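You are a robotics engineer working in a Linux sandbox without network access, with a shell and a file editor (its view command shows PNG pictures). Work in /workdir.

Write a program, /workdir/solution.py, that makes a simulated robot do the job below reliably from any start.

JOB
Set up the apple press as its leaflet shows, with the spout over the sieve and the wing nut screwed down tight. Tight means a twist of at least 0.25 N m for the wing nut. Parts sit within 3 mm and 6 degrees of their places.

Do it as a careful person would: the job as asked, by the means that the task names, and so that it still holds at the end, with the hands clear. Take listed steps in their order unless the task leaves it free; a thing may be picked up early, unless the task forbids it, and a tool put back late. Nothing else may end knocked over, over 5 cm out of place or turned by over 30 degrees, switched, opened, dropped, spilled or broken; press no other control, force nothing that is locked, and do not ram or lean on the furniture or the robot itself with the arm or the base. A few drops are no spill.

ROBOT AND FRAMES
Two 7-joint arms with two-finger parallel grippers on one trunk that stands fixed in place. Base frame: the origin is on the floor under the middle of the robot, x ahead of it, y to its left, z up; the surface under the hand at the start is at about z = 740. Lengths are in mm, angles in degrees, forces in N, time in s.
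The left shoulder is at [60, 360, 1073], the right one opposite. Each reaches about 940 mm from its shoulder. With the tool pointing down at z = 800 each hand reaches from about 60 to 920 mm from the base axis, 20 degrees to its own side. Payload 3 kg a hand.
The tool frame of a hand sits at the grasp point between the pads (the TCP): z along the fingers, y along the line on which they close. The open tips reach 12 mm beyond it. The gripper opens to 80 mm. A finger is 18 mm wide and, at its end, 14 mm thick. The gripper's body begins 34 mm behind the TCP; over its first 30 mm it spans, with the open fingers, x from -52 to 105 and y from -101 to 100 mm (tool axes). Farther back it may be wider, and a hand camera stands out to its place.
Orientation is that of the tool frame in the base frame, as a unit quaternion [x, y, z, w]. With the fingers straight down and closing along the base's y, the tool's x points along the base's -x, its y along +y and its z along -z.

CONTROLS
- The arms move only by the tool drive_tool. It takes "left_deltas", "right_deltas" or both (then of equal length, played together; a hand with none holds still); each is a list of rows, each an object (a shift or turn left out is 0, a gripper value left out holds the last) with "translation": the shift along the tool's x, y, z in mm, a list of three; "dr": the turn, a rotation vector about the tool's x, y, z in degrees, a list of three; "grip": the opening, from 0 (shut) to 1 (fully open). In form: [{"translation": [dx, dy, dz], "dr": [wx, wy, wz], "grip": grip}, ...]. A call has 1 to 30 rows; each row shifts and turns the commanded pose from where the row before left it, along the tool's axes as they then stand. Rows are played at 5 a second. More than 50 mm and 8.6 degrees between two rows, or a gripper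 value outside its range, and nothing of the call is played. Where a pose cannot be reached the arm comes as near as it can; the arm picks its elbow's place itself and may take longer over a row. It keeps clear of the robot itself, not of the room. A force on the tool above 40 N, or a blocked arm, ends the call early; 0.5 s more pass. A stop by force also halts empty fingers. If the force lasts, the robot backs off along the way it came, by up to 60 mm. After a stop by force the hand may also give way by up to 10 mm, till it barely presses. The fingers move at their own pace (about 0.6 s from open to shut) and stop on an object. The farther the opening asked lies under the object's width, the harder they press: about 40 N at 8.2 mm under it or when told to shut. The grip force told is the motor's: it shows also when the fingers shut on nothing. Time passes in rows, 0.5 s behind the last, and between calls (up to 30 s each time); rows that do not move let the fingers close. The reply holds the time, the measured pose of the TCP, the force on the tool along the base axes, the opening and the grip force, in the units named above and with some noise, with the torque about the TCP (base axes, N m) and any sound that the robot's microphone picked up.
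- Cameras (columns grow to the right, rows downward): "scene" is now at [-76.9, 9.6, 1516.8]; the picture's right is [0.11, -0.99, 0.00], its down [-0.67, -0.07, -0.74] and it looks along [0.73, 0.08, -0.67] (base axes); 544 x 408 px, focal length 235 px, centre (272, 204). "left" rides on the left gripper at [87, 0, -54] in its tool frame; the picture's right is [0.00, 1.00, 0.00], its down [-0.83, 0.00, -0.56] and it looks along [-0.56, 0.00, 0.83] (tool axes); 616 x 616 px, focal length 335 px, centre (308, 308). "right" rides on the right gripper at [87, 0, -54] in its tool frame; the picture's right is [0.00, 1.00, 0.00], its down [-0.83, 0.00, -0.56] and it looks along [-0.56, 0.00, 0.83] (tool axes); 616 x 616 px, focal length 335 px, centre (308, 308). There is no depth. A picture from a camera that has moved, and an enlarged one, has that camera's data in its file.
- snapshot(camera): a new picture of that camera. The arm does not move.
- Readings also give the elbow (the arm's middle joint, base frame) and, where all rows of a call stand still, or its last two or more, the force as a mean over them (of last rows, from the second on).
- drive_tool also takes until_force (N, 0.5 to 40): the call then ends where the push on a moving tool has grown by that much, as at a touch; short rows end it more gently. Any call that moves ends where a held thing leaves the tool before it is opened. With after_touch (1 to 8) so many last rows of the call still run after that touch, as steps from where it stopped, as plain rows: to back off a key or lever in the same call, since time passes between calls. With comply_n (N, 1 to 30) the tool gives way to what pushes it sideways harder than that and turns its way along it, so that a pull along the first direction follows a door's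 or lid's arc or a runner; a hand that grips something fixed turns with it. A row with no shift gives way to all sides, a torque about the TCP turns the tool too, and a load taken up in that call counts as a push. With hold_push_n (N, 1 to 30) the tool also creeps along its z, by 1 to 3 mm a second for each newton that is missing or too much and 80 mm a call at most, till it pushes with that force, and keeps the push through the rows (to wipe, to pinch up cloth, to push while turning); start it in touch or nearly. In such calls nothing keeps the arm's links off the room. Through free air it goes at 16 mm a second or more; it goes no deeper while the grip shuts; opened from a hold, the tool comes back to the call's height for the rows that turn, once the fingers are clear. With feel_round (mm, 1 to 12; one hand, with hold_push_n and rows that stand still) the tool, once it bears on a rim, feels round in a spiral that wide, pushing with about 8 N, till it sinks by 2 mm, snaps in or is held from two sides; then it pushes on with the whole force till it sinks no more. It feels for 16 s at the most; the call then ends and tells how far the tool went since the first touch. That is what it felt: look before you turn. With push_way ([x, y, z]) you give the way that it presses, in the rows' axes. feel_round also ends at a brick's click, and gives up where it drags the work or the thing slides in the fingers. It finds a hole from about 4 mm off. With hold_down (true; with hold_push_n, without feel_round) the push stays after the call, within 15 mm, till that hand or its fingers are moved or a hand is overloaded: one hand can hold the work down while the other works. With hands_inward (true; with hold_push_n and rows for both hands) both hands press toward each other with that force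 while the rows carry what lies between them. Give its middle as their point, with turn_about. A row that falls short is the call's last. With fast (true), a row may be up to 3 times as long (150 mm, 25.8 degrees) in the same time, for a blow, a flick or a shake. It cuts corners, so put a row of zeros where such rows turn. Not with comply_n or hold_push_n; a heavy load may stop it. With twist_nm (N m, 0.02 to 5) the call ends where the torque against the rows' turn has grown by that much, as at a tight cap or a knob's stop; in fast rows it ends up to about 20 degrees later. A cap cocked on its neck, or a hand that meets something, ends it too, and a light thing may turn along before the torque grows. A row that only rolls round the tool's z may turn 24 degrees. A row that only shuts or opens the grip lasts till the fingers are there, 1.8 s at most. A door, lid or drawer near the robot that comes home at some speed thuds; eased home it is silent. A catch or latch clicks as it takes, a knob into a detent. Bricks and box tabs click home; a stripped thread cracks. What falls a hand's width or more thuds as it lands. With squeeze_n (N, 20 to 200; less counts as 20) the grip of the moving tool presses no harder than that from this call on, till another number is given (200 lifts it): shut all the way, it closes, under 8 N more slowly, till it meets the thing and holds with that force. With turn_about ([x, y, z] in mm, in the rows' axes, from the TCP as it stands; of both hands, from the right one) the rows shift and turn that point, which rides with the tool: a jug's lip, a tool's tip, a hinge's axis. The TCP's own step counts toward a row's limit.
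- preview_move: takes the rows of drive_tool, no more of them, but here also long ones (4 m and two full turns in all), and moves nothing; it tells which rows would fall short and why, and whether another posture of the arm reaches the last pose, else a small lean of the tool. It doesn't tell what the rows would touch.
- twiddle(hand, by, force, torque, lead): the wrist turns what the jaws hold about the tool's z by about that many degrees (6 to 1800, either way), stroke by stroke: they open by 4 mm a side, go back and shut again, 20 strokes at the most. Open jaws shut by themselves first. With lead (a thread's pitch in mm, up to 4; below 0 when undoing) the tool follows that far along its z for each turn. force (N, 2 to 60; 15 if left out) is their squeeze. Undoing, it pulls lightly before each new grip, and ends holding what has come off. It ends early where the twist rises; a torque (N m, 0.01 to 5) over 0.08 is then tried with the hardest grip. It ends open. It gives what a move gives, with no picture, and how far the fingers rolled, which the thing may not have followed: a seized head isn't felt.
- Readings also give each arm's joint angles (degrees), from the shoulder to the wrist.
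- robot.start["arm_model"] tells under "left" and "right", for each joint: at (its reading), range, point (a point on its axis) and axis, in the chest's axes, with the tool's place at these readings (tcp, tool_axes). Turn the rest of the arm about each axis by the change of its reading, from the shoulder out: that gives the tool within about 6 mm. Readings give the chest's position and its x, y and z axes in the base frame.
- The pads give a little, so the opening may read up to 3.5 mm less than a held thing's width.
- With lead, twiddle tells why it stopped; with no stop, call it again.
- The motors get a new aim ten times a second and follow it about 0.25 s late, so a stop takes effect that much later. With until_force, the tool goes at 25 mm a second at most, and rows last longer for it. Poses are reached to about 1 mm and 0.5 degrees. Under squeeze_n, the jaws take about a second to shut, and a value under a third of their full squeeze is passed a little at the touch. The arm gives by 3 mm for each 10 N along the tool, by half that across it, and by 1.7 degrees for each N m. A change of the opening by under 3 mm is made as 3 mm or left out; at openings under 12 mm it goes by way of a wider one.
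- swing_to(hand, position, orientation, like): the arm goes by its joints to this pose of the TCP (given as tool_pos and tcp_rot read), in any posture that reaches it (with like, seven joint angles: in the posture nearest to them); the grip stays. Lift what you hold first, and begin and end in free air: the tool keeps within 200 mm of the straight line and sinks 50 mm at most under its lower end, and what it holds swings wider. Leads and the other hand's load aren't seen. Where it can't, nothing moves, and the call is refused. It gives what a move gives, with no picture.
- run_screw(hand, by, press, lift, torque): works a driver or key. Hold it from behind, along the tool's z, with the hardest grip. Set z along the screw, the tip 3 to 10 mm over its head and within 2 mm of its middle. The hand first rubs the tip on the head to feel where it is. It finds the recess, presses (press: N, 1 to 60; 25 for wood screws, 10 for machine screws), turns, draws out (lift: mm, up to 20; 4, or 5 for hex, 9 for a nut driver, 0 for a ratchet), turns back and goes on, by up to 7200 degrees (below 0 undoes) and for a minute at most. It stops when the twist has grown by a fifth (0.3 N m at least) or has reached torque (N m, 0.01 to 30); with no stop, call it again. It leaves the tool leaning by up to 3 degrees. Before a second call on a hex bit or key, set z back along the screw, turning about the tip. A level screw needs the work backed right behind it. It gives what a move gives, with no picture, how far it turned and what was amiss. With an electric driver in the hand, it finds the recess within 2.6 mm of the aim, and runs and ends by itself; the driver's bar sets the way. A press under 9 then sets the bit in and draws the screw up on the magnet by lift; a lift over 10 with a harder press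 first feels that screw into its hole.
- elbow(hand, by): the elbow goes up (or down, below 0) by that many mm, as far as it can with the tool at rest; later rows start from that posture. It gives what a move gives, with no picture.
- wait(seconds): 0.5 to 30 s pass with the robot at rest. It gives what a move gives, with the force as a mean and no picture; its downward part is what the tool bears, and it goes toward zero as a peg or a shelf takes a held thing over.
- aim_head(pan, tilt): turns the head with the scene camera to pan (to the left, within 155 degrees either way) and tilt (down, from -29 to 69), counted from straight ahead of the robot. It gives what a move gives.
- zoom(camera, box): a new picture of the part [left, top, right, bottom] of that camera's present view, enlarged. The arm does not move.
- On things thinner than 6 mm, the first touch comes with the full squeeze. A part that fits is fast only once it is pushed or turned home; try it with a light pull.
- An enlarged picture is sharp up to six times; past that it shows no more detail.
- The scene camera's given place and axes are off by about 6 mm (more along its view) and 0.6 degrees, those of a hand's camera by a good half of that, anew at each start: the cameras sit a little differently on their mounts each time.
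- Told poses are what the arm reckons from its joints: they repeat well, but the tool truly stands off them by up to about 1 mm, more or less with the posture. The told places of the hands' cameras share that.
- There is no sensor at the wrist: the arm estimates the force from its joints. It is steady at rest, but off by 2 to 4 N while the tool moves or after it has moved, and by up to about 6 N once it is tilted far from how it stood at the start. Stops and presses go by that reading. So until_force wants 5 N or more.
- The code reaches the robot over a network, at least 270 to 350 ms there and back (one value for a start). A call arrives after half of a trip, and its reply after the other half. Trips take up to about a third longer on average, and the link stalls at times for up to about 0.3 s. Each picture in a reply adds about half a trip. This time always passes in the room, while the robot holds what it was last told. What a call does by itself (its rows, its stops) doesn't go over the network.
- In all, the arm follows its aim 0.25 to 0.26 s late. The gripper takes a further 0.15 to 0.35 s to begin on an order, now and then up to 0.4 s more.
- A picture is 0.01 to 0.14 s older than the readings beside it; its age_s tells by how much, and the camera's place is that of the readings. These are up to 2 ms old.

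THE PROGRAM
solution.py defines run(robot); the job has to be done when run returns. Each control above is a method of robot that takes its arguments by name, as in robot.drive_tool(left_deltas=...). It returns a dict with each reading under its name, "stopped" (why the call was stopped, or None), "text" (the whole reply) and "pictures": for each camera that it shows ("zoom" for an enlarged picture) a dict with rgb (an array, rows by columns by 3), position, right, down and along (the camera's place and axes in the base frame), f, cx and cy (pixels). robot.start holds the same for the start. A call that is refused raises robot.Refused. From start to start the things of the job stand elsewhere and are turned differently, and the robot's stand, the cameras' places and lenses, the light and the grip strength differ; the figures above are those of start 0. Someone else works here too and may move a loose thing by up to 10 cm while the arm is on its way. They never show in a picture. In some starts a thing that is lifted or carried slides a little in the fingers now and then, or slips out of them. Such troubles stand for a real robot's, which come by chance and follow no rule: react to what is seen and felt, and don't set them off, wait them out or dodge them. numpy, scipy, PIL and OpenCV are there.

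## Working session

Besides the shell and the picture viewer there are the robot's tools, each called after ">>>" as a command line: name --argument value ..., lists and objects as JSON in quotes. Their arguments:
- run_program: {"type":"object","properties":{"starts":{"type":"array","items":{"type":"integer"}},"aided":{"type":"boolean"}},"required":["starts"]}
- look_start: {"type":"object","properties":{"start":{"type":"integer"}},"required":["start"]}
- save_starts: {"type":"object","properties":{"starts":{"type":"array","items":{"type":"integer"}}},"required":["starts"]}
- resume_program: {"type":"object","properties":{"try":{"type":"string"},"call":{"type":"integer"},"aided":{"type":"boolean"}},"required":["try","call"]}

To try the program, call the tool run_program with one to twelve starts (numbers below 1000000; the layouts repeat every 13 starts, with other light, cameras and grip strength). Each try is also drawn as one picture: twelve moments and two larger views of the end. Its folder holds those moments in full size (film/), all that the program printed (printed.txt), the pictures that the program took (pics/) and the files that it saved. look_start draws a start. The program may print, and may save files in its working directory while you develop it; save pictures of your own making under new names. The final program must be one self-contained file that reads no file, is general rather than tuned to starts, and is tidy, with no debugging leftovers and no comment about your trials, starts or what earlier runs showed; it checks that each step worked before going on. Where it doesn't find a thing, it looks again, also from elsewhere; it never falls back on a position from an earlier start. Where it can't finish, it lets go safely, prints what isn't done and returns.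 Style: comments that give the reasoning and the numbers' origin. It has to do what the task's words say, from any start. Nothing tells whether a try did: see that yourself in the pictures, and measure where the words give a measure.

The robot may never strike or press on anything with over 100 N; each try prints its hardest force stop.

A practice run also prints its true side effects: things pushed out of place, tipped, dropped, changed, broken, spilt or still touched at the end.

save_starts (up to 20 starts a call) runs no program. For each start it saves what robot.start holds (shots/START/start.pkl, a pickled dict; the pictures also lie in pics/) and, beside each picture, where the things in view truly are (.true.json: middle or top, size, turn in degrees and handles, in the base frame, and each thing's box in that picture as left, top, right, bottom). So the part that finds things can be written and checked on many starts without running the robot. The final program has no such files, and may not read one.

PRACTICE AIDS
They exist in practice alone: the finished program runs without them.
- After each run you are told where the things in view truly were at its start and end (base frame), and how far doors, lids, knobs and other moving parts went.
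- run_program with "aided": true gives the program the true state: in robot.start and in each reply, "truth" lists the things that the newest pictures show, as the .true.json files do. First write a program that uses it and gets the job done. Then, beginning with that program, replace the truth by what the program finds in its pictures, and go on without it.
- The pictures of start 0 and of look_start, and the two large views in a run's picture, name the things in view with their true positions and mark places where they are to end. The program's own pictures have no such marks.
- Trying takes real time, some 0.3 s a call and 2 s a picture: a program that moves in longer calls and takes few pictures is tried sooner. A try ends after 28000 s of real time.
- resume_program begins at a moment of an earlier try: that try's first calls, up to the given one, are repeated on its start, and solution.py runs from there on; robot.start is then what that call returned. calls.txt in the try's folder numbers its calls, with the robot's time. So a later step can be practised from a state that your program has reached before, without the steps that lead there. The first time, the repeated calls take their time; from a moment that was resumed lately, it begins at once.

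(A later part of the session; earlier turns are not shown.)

```bash
cd /workdir; cat dev/dims_parts.py; cat dev/dims_stand.py; cat dev/dims_fing.py; cat dev/mont.py
```

```text
exec(open('/workdir/dev/fit0.py').read())
import sys
MT={'l':nudged(np.eye(4),np.array([1.9,-1.7,-0.4,0.2,-0.15,-0.5])),'r':nudged(np.eye(4),np.array([2.,-1.8,1.8,-0.13,-0.08,0.07]))}
def V(n,h): return View(loadpic(f'/workdir/runs/007_start0/pics/{n:03d}_zoom.png'),MT[h])
def C(s,r,z,n=40,**k): return s.circle(r,z,step=np.radians(k.get('end',360)-k.get('start',0))*r/(n+.5),**k)
def Ln(s,p,q,a,b,r=0,n=10,T=np.eye(4)): return s.line(p,q,a,b,r,T,step=np.linalg.norm(np.array(p,float)-q)/(n+.5))
def beaker(d):
    ro,ri,zt,zb=d; s=Shape(); C(s,ro,zt); C(s,ri,zt,out=-1); C(s,ro,zb); return s
def sieve(d):
    ro,zt,zc,rb,ri,zi,zb=d; s=Shape(); C(s,ro,zt); C(s,ro,zc,up=-1); C(s,rb,zb,up=-1); C(s,ri,zi,out=-1); s.rod(rb,2,12); s.solid(arc(ro),zc,zt-3); return s
def plate(d):
    R,zt,rh,zh,ri,zb,ch=d; s=Shape(); C(s,R,zt-ch); C(s,R-ch,zt); C(s,R,zb,up=-1); C(s,rh,zh); C(s,ri,20,out=-1); s.solid(arc(rh),0,20); return s
def pan(d):
    ro,ri,zt,zb,rh,ri2,zh,w,L,wi,zs,zf=d; s=Shape(); k=dict(start=15,end=345); C(s,ro,zt,**k); C(s,ri,22,out=-1,**k); C(s,ro,zb,up=-1,**k); C(s,rh,zh); C(s,ri2,zh,out=-1)
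    C(s,rh,zf,up=-1)
    for g in (1,-1):
        Ln(s,(78,g*w,zs),(L-1,g*w,zs),EZ,g*EY); Ln(s,(78,g*wi,zs),(L-1,g*wi,zs),EZ,-g*EY); Ln(s,(L,g*w,zs),(L,g*wi,zs),EZ,EX,n=3)
    Ln(s,(L,-6,zf),(L,6,zf),EZ,EX)
    s.solid(arc(rh),0,zh).tube(ri,ro,0,22,10,350); return s
def board(d):
    R,zt,y0,rn,bl,b0,b1,zb,rr=d; s=Shape(); k=dict(start=5,end=175); C(s,R,zt,**k); C(s,R,0,up=-1,**k); C(s,rn,zt,out=-1,n=10,start=20,end=160)
    for g in (1,-1):
        Ln(s,(g*9,y0,zt),(g*53,y0,zt),EZ,-EY); Ln(s,(g*9,y0,0),(g*53,y0,0),-EZ,-EY); Ln(s,(g*(bl-rr),b0+2,zb-rr),(g*(bl-rr),b1-2,zb-rr),EZ,g*EX,rr)
    Ln(s,(-32,b0+rr,zb-rr),(32,b0+rr,zb-rr),EZ,-EY,rr,20);Ln(s,(-32,b1-rr,zb-rr),(32,b1-rr,zb-rr),EZ,EY,rr,20); Ln(s,(-32,b0,zt),(32,b0,zt),-EZ,-EY,0,20)
    s.solid(rectangle(-bl,bl,b0,b1),0,zb); return s
def cage(d):
    ri,ro,w,zt,rh,h0,h1,h2,h3,rr=d; s=Shape()
    for k in range(20):
        T=turn(EZ*18*k); s.solid(rectangle(ri,ro,-w,w),0,zt,T)
        Ln(s,(ro-rr,-5,zt-rr),(ro-rr,5,zt-rr),EZ,EX,rr,3,T); Ln(s,(ri+rr,-5,zt-rr),(ri+rr,5,zt-rr),EZ,-EX,rr,3,T)
        for g in (1,-1): Ln(s,(ri+1,g*(w-rr),zt-rr),(ro-1,g*(w-rr),zt-rr),EZ,g*EY,rr,2,T)
        Ln(s,(ro-rr,-5,rr),(ro-rr,5,rr),-EZ,EX,rr,3,T)
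    for z,u in ((h0,-1),(h1,1),(h2,-1),(h3,1)): s.edge(np.c_[arc(rh,count=40),np.full(40,z)],np.cross(EZ,np.c_[arc(1,count=40),np.zeros(40)]),np.c_[arc(1,count=40),np.zeros(40)],np.c_[arc(1,count=40),np.zeros(40)])
    return s
def nut(d):
    R,H,t,z0,z1,x2,z3,rr,rb,z4=d; s=Shape(); C(s,R,0,up=-1); C(s,R-.7,H-.7); C(s,rb,0,up=-1,out=-1,n=12); s.line(0*EZ,7*EZ,0*EZ,0*EZ,R,step=1); s.line(7*EZ,0*EZ,0*EZ,0*EZ,R,step=1); s.solid(arc(R),0,H)
    for g in (1,-1):
        pts=np.array([(15,z0),(40,z1),(40,z4),(x2,z4),(15,z3)])*[g,1]
        for p,q in zip(pts,pts[1:]):
            dd=unit(q-p); n=g*np.array([dd[1],0,-dd[0]])
            for e in (1,-1): Ln(s,np.array([p[0],e*(t-rr),p[1]])-rr*n,np.array([q[0],e*(t-rr),q[1]])-rr*n,e*EY,n,rr,6)
    return s
def block(d):
    return Shape().slab(rectangle(-42,42,-10,10),0,20,d[0],step=3.33)
JOBS={
'beaker':(beaker,[28,25.5,50,3],[3,7],'l',flat_pose(592,168,740,0)),
'sieve':(sieve,[29,26,17,23.5,21,25,0],[10,14],'l',flat_pose(576,280,740,0)),
'pan':(pan,[77,74,21.3,0,9,6.5,22,12,98,9,22,3],[32,35],'l',flat_pose(747,256,740,-11)@shift(-10.5)),
'plate':(plate,[38,8,15,19,6.5,0,1.5],[47,51],'r',flat_pose(615,-357,740,0)),
'board':(board,[54,14,.75,7.5,34,22,38,32,1],[54,58],'r',flat_pose(703,-326,740,-89)@shift(0,-27.4)),
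'cage':(cage,[55.5,62,7.3,80,63,8,18,62,72,1],[61,65],'r',flat_pose(761,-158,740,-16+0)),
'nut':(nut,[15,30,4,8,16,27,29,1,6,40],[17,21],'l',flat_pose(520,455,755,87-180)@turn(-90*EX)@shift(0,0,-20)),
'block':(block,[1],[68,72],'r',flat_pose(581,-236,740,-11)),
}
L=[]
for name in sys.argv[1:]:
    fn,D,ns,h,T0=JOBS[name]; vs=[V(n,h) for n in ns]; t0=[v.T.copy() for v in vs]
    def scene(x):
        T=nudged(T0,np.r_[x[:2],0,0,0,x[2]]); sh=fn(x[9:])
        for v,t,d in zip(vs,t0,(x[3:6],x[6:9])): v.T=nudged(t,np.r_[d,0,0,0])
        return [(sh,T,v) for v in vs]
    x=ba(np.r_[np.zeros(9),D],scene,[2,2,3]+[.3]*6+[.03]*len(D),Ls=(3,2))
    x=ba(x,scene,[2,2,3]+[.3]*6+[.7]*len(D),Ls=(2,1.5,1,.7,.5),verbose=True)
    print(name,x[:9]); print('  ',np.array(D)); print('  ',x[9:]); L+=draw(scene(x))[1:]
tile(L,'/tmp/m.png')
exec(open('/workdir/dev/fit0.py').read())
def stand(d):
    ax,bt,rr,dr,dz,dt,ri,ro,rz,rx,sr,b0=d
    s=Shape(); x0,x1=-ax-120,-ax+120
    for p,q,n in (((x0+16,-85+rr),(x1-16,-85+rr),-EY),((x0+16,85-rr),(x1-16,85-rr),EY),((x0+rr,-69),(x0+rr,69),-EX),((x1-rr,-69),(x1-rr,69),EX)):
        a,b=np.array(p),np.array(q); N=24 ; t=(np.arange(N)+1)/(N+1); P=np.c_[a+np.outer(t,b-a),np.zeros(N)]
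        s.edge(P+(bt-rr)*EZ,unit(np.r_[b-a,0]),EZ,n,rr); s.edge(P+(b0+rr)*EZ,unit(np.r_[b-a,0]),-EZ,n,rr)
    s.solid(rectangle(x0,x1,-85,85),0,bt).solid(arc(dr),dz-dt,dz).solid(arc(6,count=8),dz,266).solid(arc(40),bt,dz-dt)
    s.circle(dr,dz,step=dr/12.1).circle(dr,dz-dt,up=-1,step=dr/12.1)
    R=shift(-rx); s.circle(ri,rz,out=-1,T=R,step=ri/6.1).circle(ro,rz,T=R,step=ro/6.1).circle(ro,bt,up=-1,T=R,step=ro/6.1).circle(ri,bt,up=-1,out=-1,T=R,step=ri/6.1)
    s.rod(sr,100,190,step=6)
    return s
D0=[30,18,2,58,80,6,29,32,23,103,6,3]
if __name__=='__main__':
  for k in range(4):
    truth,log=pickle.load(open(f'/workdir/runs/009_start{k}/cal.pkl','rb'))
    t=[x for x in truth if x['name']=='press stand'][0]; yaw=wrap(t['yaw']+90,180)
    V=[(h,View(p)) for h,tag,p,r in log if tag=='stand']
    def scene(x):
        T=flat_pose(t['centre'][0]+x[0],t['centre'][1]+x[1],740,yaw+x[2])@shift(x[15]); sh=stand(x[15:])
        for h,v in V: v.T=v.told@nudged(np.eye(4),x[3:9] if h=='left' else x[9:15])
        return [(sh,T,v) for h,v in V]
    x=ba(np.r_[np.zeros(15),D0],scene,[1,1,1]+[4,4,4,.5,.5,.5]*2+[.3,.3,.2,.3,.3,.2,.2,.2,.2,.3,.5,2],Ls=(6,4,3,2,1.5,1,1,.7),verbose=True)
    print(x[:3],x[3:9],x[9:15]); print(x[15:])
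    if k==3: draw(scene(x)[1:14:4][:3],'/tmp/m.png')
exec(open('/workdir/dev/dims_stand.py').read().split("if __name__")[0])
D0=[30,18,2,57.75,80,6.8,28.75,32,23.2,102.8,6,3.6]
def pads(d):
    px,zt,yb,yc,ztip,x0=d; s=Shape()
    for g in (1,-1):
        T=shift(x0)
        def ln(p,q,a,b,r=0):
            p,q=np.array(p,float),np.array(q,float); s.edge(p+np.outer(np.linspace(0,1,12),q-p),unit(q-p),a,b,r,T)
        ln((px,g*yb,-4),(px,g*yb,8),EX,EX)
        ln((px,g*41,zt),(px,g*47,zt),EX,-EZ)
        ln((-px,g*41,zt),(-px,g*47,zt),-EX,-EZ)
        ln((6,g*yc,zt),(-6,g*yc,zt),-EZ,-EZ)
        ln((7,g*40,zt),(3,g*40,zt),-EZ,-g*EY); ln((-7,g*40,zt),(-3,g*40,zt),-EZ,-g*EY)
        ln((px-2,g*41,ztip-2),(px-2,g*51,ztip-2),EX,EZ,2)
    return s
def toolpose(r,h):
    T=np.eye(4);T[:3,:3]=Rotation.from_quat(r[h+'_tcp_rot']).as_matrix();T[:3,3]=r[h+'_tool_pos'];return T
sh=stand(D0); F0=[8.75,-5.5,49,48,11.5,0]
for k in range(4):
    truth,log=pickle.load(open(f'/workdir/runs/009_start{k}/cal.pkl','rb'))
    t=[x for x in truth if x['name']=='press stand'][0]; yaw=wrap(t['yaw']+90)
    V=[(h,View(p)) for h,tag,p,r in log if tag=='stand']
    W=[(h,View(p),toolpose(r,h)) for h,tag,p,r in log if tag=='finger']
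    for hh in ('left','right'):
        M=np.array([difference(inv(toolpose(r,h))@View(p).told,inv(W[0 if hh=='left' else 2][2])@W[0 if hh=='left' else 2][1].told) for h,tag,p,r in log if h==hh]); print('told mount spread',M.std(0))
    def scene(x,fing=True):
        T=flat_pose(t['centre'][0]+x[0],t['centre'][1]+x[1],740,yaw+x[2])@shift(30); out=[]
        for i,(h,v) in enumerate(V):
            v.T=v.told@nudged(np.eye(4),x[3:9] if h=='left' else x[9:15])
            if len(x)>21: v.T=nudged(v.T,x[21+3*i:24+3*i].tolist()+[0,0,0])
            out.append((sh,T,v))
        if fing:
          ps=pads(x[15:21])
          for h,v,Tt in W:
            v.T=v.told@nudged(np.eye(4),x[3:9] if h=='left' else x[9:15]); out.append((ps,Tt,v))
        return out
    sig=[1,1,1]+[4,4,4,.5,.5,.5]*2+[.01,1,1,1,1,.01]
    x=ba(np.r_[np.zeros(15),F0],lambda x:scene(x,False),sig,Ls=(6,4,3,2,1.5))
    x=ba(np.r_[x,np.zeros(3*len(V))],lambda x:scene(x,False),sig+[.3]*3*len(V),Ls=(1.5,1))
    print('stand only',x[3:9],x[9:15])
    x=ba(x,scene,sig+[.3]*3*len(V),Ls=(2,1.5,1,.5,.4,.3),verbose=True)
    print(x[:3],x[3:9],x[9:15]); print(x[15:21])
    if k==1: draw(scene(x)[-4:-1],'/tmp/m.png')
import sys
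from PIL import Image, ImageDraw
def mont(files,out,cols=3,size=None,rot=0):
    ims=[Image.open(f).convert('RGB').rotate(rot) for f in files]
    if size: ims=[i.resize((size,int(size*i.height/i.width)),Image.LANCZOS) for i in ims]
    w=max(i.width for i in ims);h=max(i.height for i in ims)
    W=Image.new('RGB',(w*min(cols,len(ims)),h*((len(ims)+cols-1)//cols)))
    for k,i in enumerate(ims):
        ImageDraw.Draw(i).text((3,3),files[k].split('/')[-1],fill=(255,255,0))
        W.paste(i,(w*(k%cols),h*(k//cols)))
    W.save(out)
if __name__=='__main__':
    cols,size,rot=map(int,sys.argv[1:4])
    mont(sys.argv[4:],'/tmp/m.png',cols,size or None,rot)
```

View /workdir/start0/pics/000_scene.png

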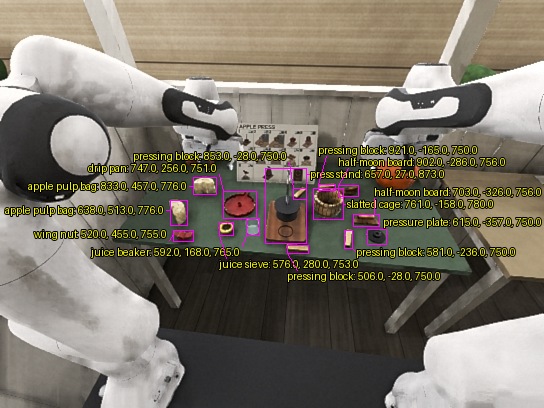

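```bash
cd /workdir; ls runs/007_start0/pics runs/002_start0/pics runs/003_start3/pics runs/004_start0/pics runs/005_start0/pics runs/006_start0/pics shots/0 shots/0/pics | tr '\n' ' '; python3 -c "
import json
for t in json.load(open('shots/0/pics/000_scene.true.json')): print(t)
" 2>&1 | head -40
```

```text
runs/002_start0/pics: 000_left.json 000_left.png 000_right.json 000_right.png 000_scene.json 000_scene.png 001_zoom.json 001_zoom.png 002_zoom.json 002_zoom.png 003_zoom.json 003_zoom.png  runs/003_start3/pics: 000_left.json 000_left.png 000_right.json 000_right.png 000_scene.json 000_scene.png  runs/004_start0/pics: 000_left.json 000_left.png 000_right.json 000_right.png 000_scene.json 000_scene.png 003_right.json 003_right.png 004_zoom.json 004_zoom.png 005_zoom.json 005_zoom.png 006_zoom.json 006_zoom.png 008_zoom.json 008_zoom.png 009_zoom.json 009_zoom.png 010_zoom.json 010_zoom.png  runs/005_start0/pics: 000_left.json 000_left.png 000_right.json 000_right.png 000_scene.json 000_scene.png 005_right.json 005_right.png 006_zoom.json 006_zoom.png 007_zoom.json 007_zoom.png 008_zoom.json 008_zoom.png 009_zoom.json 009_zoom.png 010_zoom.json 010_zoom.png 011_zoom.json 011_zoom.png  runs/006_start0/pics: 000_left.json 000_left.png 000_right.json 000_right.png 000_scene.json 000_scene.png 005_left.json 005_left.png 006_zoom.json 006_zoom.png 008_left.json 008_left.png 009_zoom.json 009_zoom.png 012_left.json 012_left.png 013_zoom.json 013_zoom.png 018_left.json 018_left.png 019_zoom.json 019_zoom.png 023_left.json 023_left.png 024_zoom.json 024_zoom.png  runs/007_start0/pics: 000_left.json 000_left.png 000_right.json 000_right.png 000_scene.json 000_scene.png 002_left.json 002_left.png 003_zoom.json 003_zoom.png 006_left.json 006_left.png 007_zoom.json 007_zoom.png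 009_left.json 009_left.png 010_zoom.json 010_zoom.png 013_left.json 013_left.png 014_zoom.json 014_zoom.png 016_left.json 016_left.png 017_zoom.json 017_zoom.png 020_left.json 020_left.png 021_zoom.json 021_zoom.png 023_left.json 023_left.png 024_zoom.json 024_zoom.png 027_left.json 027_left.png 028_zoom.json 028_zoom.png 031_left.json 031_left.png 032_zoom.json 032_zoom.png 034_left.json 034_left.png 035_zoom.json 035_zoom.png 038_left.json 038_left.png 039_zoom.json 039_zoom.png 041_left.json 041_left.png 042_zoom.json 042_zoom.png 046_right.json 046_right.png 047_zoom.json 047_zoom.png 050_right.json 050_right.png 051_zoom.json 051_zoom.png 053_right.json 053_right.png 054_zoom.json 054_zoom.png 057_right.json 057_right.png 058_zoom.json 058_zoom.png 060_right.json 060_right.png 061_zoom.json 061_zoom.png 064_right.json 064_right.png 065_zoom.json 065_zoom.png 067_right.json 067_right.png 068_zoom.json 068_zoom.png 071_right.json 071_right.png 072_zoom.json 072_zoom.png 076_right.json 076_right.png 077_zoom.json 077_zoom.png 079_right.json 079_right.png 080_zoom.json 080_zoom.png 083_right.json 083_right.png 084_zoom.json 084_zoom.png 085_right.json 085_right.png 086_zoom.json 086_zoom.png 087_zoom.json 087_zoom.png  shots/0: pics start.pkl  shots/0/pics: 000_left.json 000_left.png 000_left.true.json 000_right.json 000_right.png 000_right.true.json 000_scene.json 000_scene.png 000_scene.true.json time_s
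things
```

```bash
cd /workdir; python3 dev/mont.py 4 400 180 runs/007_start0/pics/{007,014,021,028,035,042,051,058,065,072,077,084}_zoom.png; cp /tmp/m.png /tmp/m1.png; python3 dev/mont.py 2 700 0 runs/002_start0/pics/00{1,2,3}_zoom.png; cp /tmp/m.png /tmp/m2.png; python3 -c "
import json
for t in json.load(open('shots/0/pics/000_scene.true.json'))['things']: print(t)
"
```

```text
{'name': 'press stand', 'centre': [657.0, 27.0, 873.0], 'size': [170.0, 240.0, 266.0], 'yaw': -89.0, 'tilt': 0, 'foot_top_z': [740.0, 1006.0], 'box': [265, 168, 306, 243]}
{'name': 'juice beaker', 'centre': [592.0, 168.0, 765.0], 'size': [56.0, 56.0, 50.0], 'yaw': -175.0, 'tilt': 0, 'foot_top_z': [740.0, 790.0], 'box': [246, 218, 259, 235]}
{'name': 'juice sieve', 'centre': [576.0, 280.0, 753.0], 'size': [58.0, 58.0, 27.0], 'yaw': -87.0, 'tilt': 0, 'foot_top_z': [740.0, 767.0], 'box': [219, 222, 233, 235]}
{'name': 'drip pan', 'centre': [747.0, 256.0, 751.0], 'size': [154.0, 175.0, 22.0], 'yaw': 79.0, 'tilt': 0, 'foot_top_z': [740.0, 762.0], 'box': [223, 191, 256, 218]}
{'name': 'slatted cage', 'centre': [761.0, -158.0, 780.0], 'size': [126.0, 126.0, 80.0], 'yaw': -16.0, 'tilt': 0, 'foot_top_z': [740.0, 820.0], 'box': [313, 188, 343, 219]}
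{'name': 'apple pulp bag', 'centre': [638.0, 513.0, 776.0], 'size': [105.0, 51.0, 72.0], 'yaw': -144.0, 'tilt': 0, 'foot_top_z': [740.0, 812.0], 'box': [170, 200, 187, 225]}
{'name': 'half-moon board', 'centre': [703.0, -326.0, 756.0], 'size': [108.0, 53.0, 32.0], 'yaw': -89.0, 'tilt': 0, 'foot_top_z': [740.0, 772.0], 'box': [353, 214, 379, 226]}
{'name': 'apple pulp bag', 'centre': [833.0, 457.0, 776.0], 'size': [105.0, 51.0, 72.0], 'yaw': -78.0, 'tilt': 0, 'foot_top_z': [740.0, 812.0], 'box': [193, 177, 216, 194]}
{'name': 'half-moon board', 'centre': [902.0, -286.0, 756.0], 'size': [108.0, 53.0, 32.0], 'yaw': 115.0, 'tilt': 0, 'foot_top_z': [740.0, 772.0], 'box': [338, 185, 358, 196]}
{'name': 'pressing block', 'centre': [506.0, -28.0, 750.0], 'size': [84.0, 20.0, 20.0], 'yaw': 89.0, 'tilt': 0, 'foot_top_z': [740.0, 760.0], 'box': [287, 245, 308, 253]}
{'name': 'pressing block', 'centre': [853.0, -28.0, 750.0], 'size': [84.0, 20.0, 20.0], 'yaw': -32.0, 'tilt': 0, 'foot_top_z': [740.0, 760.0], 'box': [293, 188, 306, 199]}
{'name': 'pressing block', 'centre': [581.0, -236.0, 750.0], 'size': [84.0, 20.0, 20.0], 'yaw': -11.0, 'tilt': 0, 'foot_top_z': [740.0, 760.0], 'box': [344, 230, 352, 248]}
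{'name': 'pressing block', 'centre': [921.0, -165.0, 750.0], 'size': [84.0, 20.0, 20.0], 'yaw': 107.0, 'tilt': 0, 'foot_top_z': [740.0, 760.0], 'box': [318, 184, 335, 190]}
{'name': 'pressure plate', 'centre': [615.0, -357.0, 750.0], 'size': [76.0, 74.0, 20.0], 'yaw': 101.0, 'tilt': 0, 'foot_top_z': [740.0, 760.0], 'box': [367, 229, 386, 244]}
{'name': 'wing nut', 'centre': [520.0, 455.0, 755.0], 'size': [80.0, 30.0, 40.0], 'yaw': 87.0, 'tilt': 90, 'foot_top_z': [740.0, 770.0], 'box': [173, 230, 193, 241]}
```

View /tmp/m1.png

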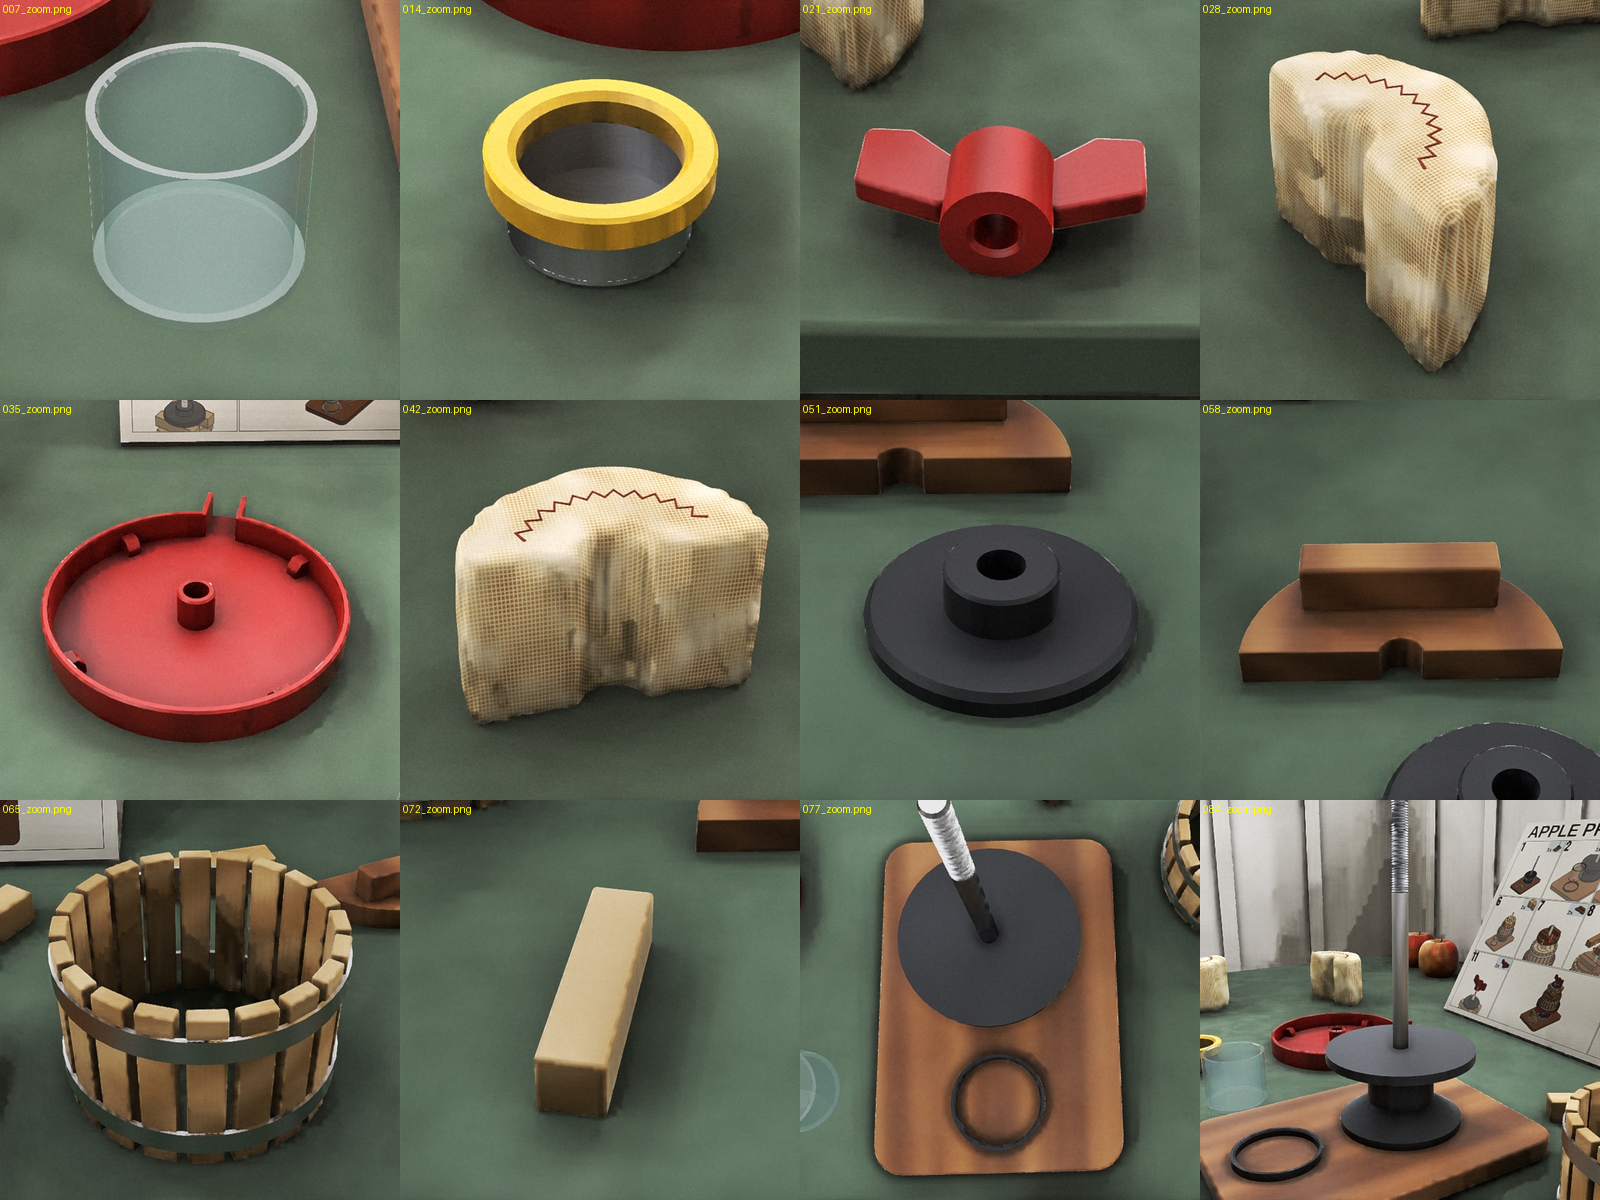

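View /tmp/m2.png

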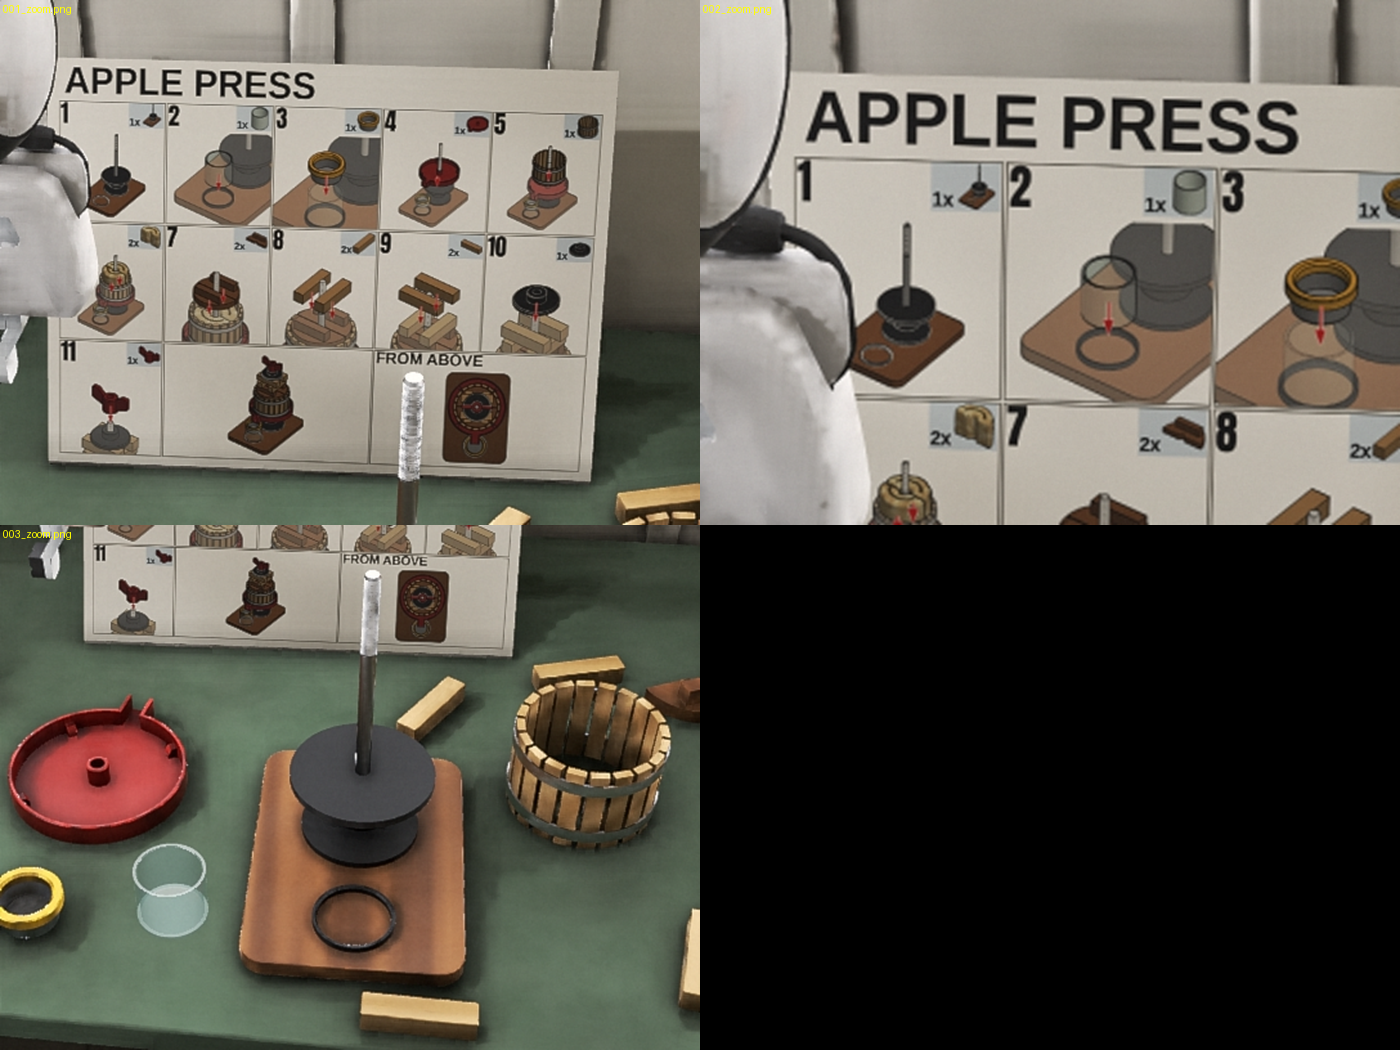

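```bash
cd /workdir; python3 -c "
import pickle,numpy as np
s=pickle.load(open('shots/0/start.pkl','rb'))
print(s.keys())
for h in ('left','right'):
    m=s['arm_model'][h]
    for k,v in m.items():
        if isinstance(v,list) and isinstance(v[0],dict):
            for j in v: print(h,k,j)
        else: print(h,k,v)
for k in range(13):
    s=pickle.load(open(f'shots/{k}/start.pkl','rb')); print(k,s['left_tool_pos'],s['right_tool_pos'],s['chest position'],s['head pan, tilt'])
print({k:v for k,v in s['pictures']['left'].items() if k!='rgb'})
"; python3 - <<'E'
from PIL import Image
W=Image.new('RGB',(4*480,4*240))
for i in range(13):
    im=Image.open(f'/workdir/shots/{i}/pics/000_scene.png').crop((110,110,450,280)).resize((480,240),Image.LANCZOS); W.paste(im,(480*(i%4),240*(i//4)))
W.save('/tmp/m.png')
E
```

```text
dict_keys(['stopped', 'text', 'clock', 'left_tool_pos', 'left_tcp_rot', 'left_wrist_force', 'left_ft_torque', 'left_opening', 'left_grasp_force', 'left_joint angles', 'left_elbow', 'right_tool_pos', 'right_tcp_rot', 'right_wrist_force', 'right_ft_torque', 'right_opening', 'right_grasp_force', 'right_joint angles', 'right_elbow', 'chest position', 'chest axes', 'head pan, tilt', 'pictures', 'arm_model'])
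left at [4.43, 2.49, 3.5, 118.04, -0.15, 59.47, 7.98]
left range [[-164.0, 164.0], [-99.0, 99.0], [-164.0, 164.0], [6.0, 174.0], [-164.0, 164.0], [-33.0, 179.0], [-209.0, 119.0]]
left point [[60.0, 360.0, 0.0], [60.0, 360.0, 0.0], [73.7, 358.9, 315.7], [155.3, 347.6, 312.1], [524.4, 295.9, 188.1], [524.4, 295.9, 188.1], [611.6, 283.6, 81.1]]
left axis [[0.0, 0.0, -1.0], [0.0772, 0.997, 0.0], [-0.0434, 0.0034, -0.9991], [0.1378, 0.9905, -0.0027], [-0.853, 0.1201, 0.5079], [0.1391, 0.9903, -0.0004], [0.0, 0.0004, 1.0]]
left slides [False, False, False, False, False, False, False]
left tcp [611.6, 283.6, -18.9]
left tool_axes [[-1.0, 0.0003, 0.0], [0.0003, 1.0, -0.0004], [0.0, -0.0004, -1.0]]
right at [4.6, -6.47, 3.27, 120.71, 0.41, 65.75, 7.65]
right range [[-164.0, 164.0], [-99.0, 99.0], [-164.0, 164.0], [6.0, 174.0], [-164.0, 164.0], [-33.0, 179.0], [-209.0, 119.0]]
right point [[60.0, -360.0, 0.0], [60.0, -360.0, 0.0], [24.5, -362.9, 314.0], [105.7, -351.6, 323.3], [486.2, -299.7, 240.8], [486.2, -299.7, 240.8], [573.4, -287.9, 133.8]]
right axis [[0.0, 0.0, 1.0], [-0.0802, 0.9968, 0.0], [-0.1124, -0.009, 0.9936], [-0.1366, 0.9906, -0.0064], [0.9036, 0.1219, -0.4107], [-0.1337, 0.991, 0.0001], [-0.0001, 0.0001, -1.0]]
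right slides [False, False, False, False, False, False, False]
right tcp [573.4, -287.9, 33.8]
right tool_axes [[-1.0, -0.0006, 0.0001], [-0.0006, 1.0, 0.0001], [-0.0001, 0.0001, -1.0]]
0 [611.4, 283.5, 1054.3] [573.3, -288.0, 1106.7] [-0.2, -0.0, 1073.0] [6.3, 42.4]
1 [645.7, 171.4, 1102.9] [496.2, -238.4, 1012.6] [-0.2, -0.1, 1072.9] [5.1, 45.3]
2 [479.9, 70.9, 1004.8] [468.3, -369.5, 1103.4] [-0.1, -0.1, 1073.0] [-3.7, 45.0]
3 [533.5, 144.5, 1037.6] [491.1, -254.4, 1089.0] [-0.0, -0.1, 1073.0] [7.4, 43.3]
4 [541.6, 213.9, 1000.5] [469.4, -237.2, 1044.5] [-0.0, 0.0, 1073.1] [4.1, 41.0]
5 [572.4, 208.0, 1011.9] [456.0, -275.8, 1046.6] [0.2, 0.1, 1073.0] [2.9, 41.7]
6 [580.0, 225.8, 1092.0] [597.9, -263.8, 1018.1] [-0.1, 0.0, 1073.0] [2.2, 43.9]
7 [669.7, 191.0, 1036.5] [613.2, -278.0, 1026.5] [-0.2, 0.2, 1073.1] [3.7, 43.5]
8 [495.7, 214.9, 1075.8] [546.8, -339.6, 1045.2] [0.0, -0.0, 1073.0] [-4.9, 36.3]
9 [569.2, 167.9, 1068.0] [567.2, -363.2, 1004.8] [0.2, 0.2, 1073.1] [4.5, 43.2]
10 [660.4, 126.6, 1045.0] [520.6, -336.9, 1093.9] [0.1, 0.1, 1073.0] [1.9, 44.7]
11 [647.2, 240.4, 1038.2] [606.5, -300.6, 1021.3] [0.0, -0.2, 1072.9] [1.3, 43.9]
12 [645.3, 160.0, 998.4] [495.9, -312.9, 1038.1] [-0.2, 0.1, 1072.7] [-6.9, 44.1]
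{'position': array([ 558.5,  160.6, 1052. ]), 'right': array([ 0.0014,  1.    , -0.0014]), 'down': array([ 8.269e-01, -4.000e-04,  5.623e-01]), 'along': array([ 0.5623, -0.002 , -0.8269]), 'f': 334.8, 'cx': 308.0, 'cy': 308.0, 'age_s': 0.036}
```

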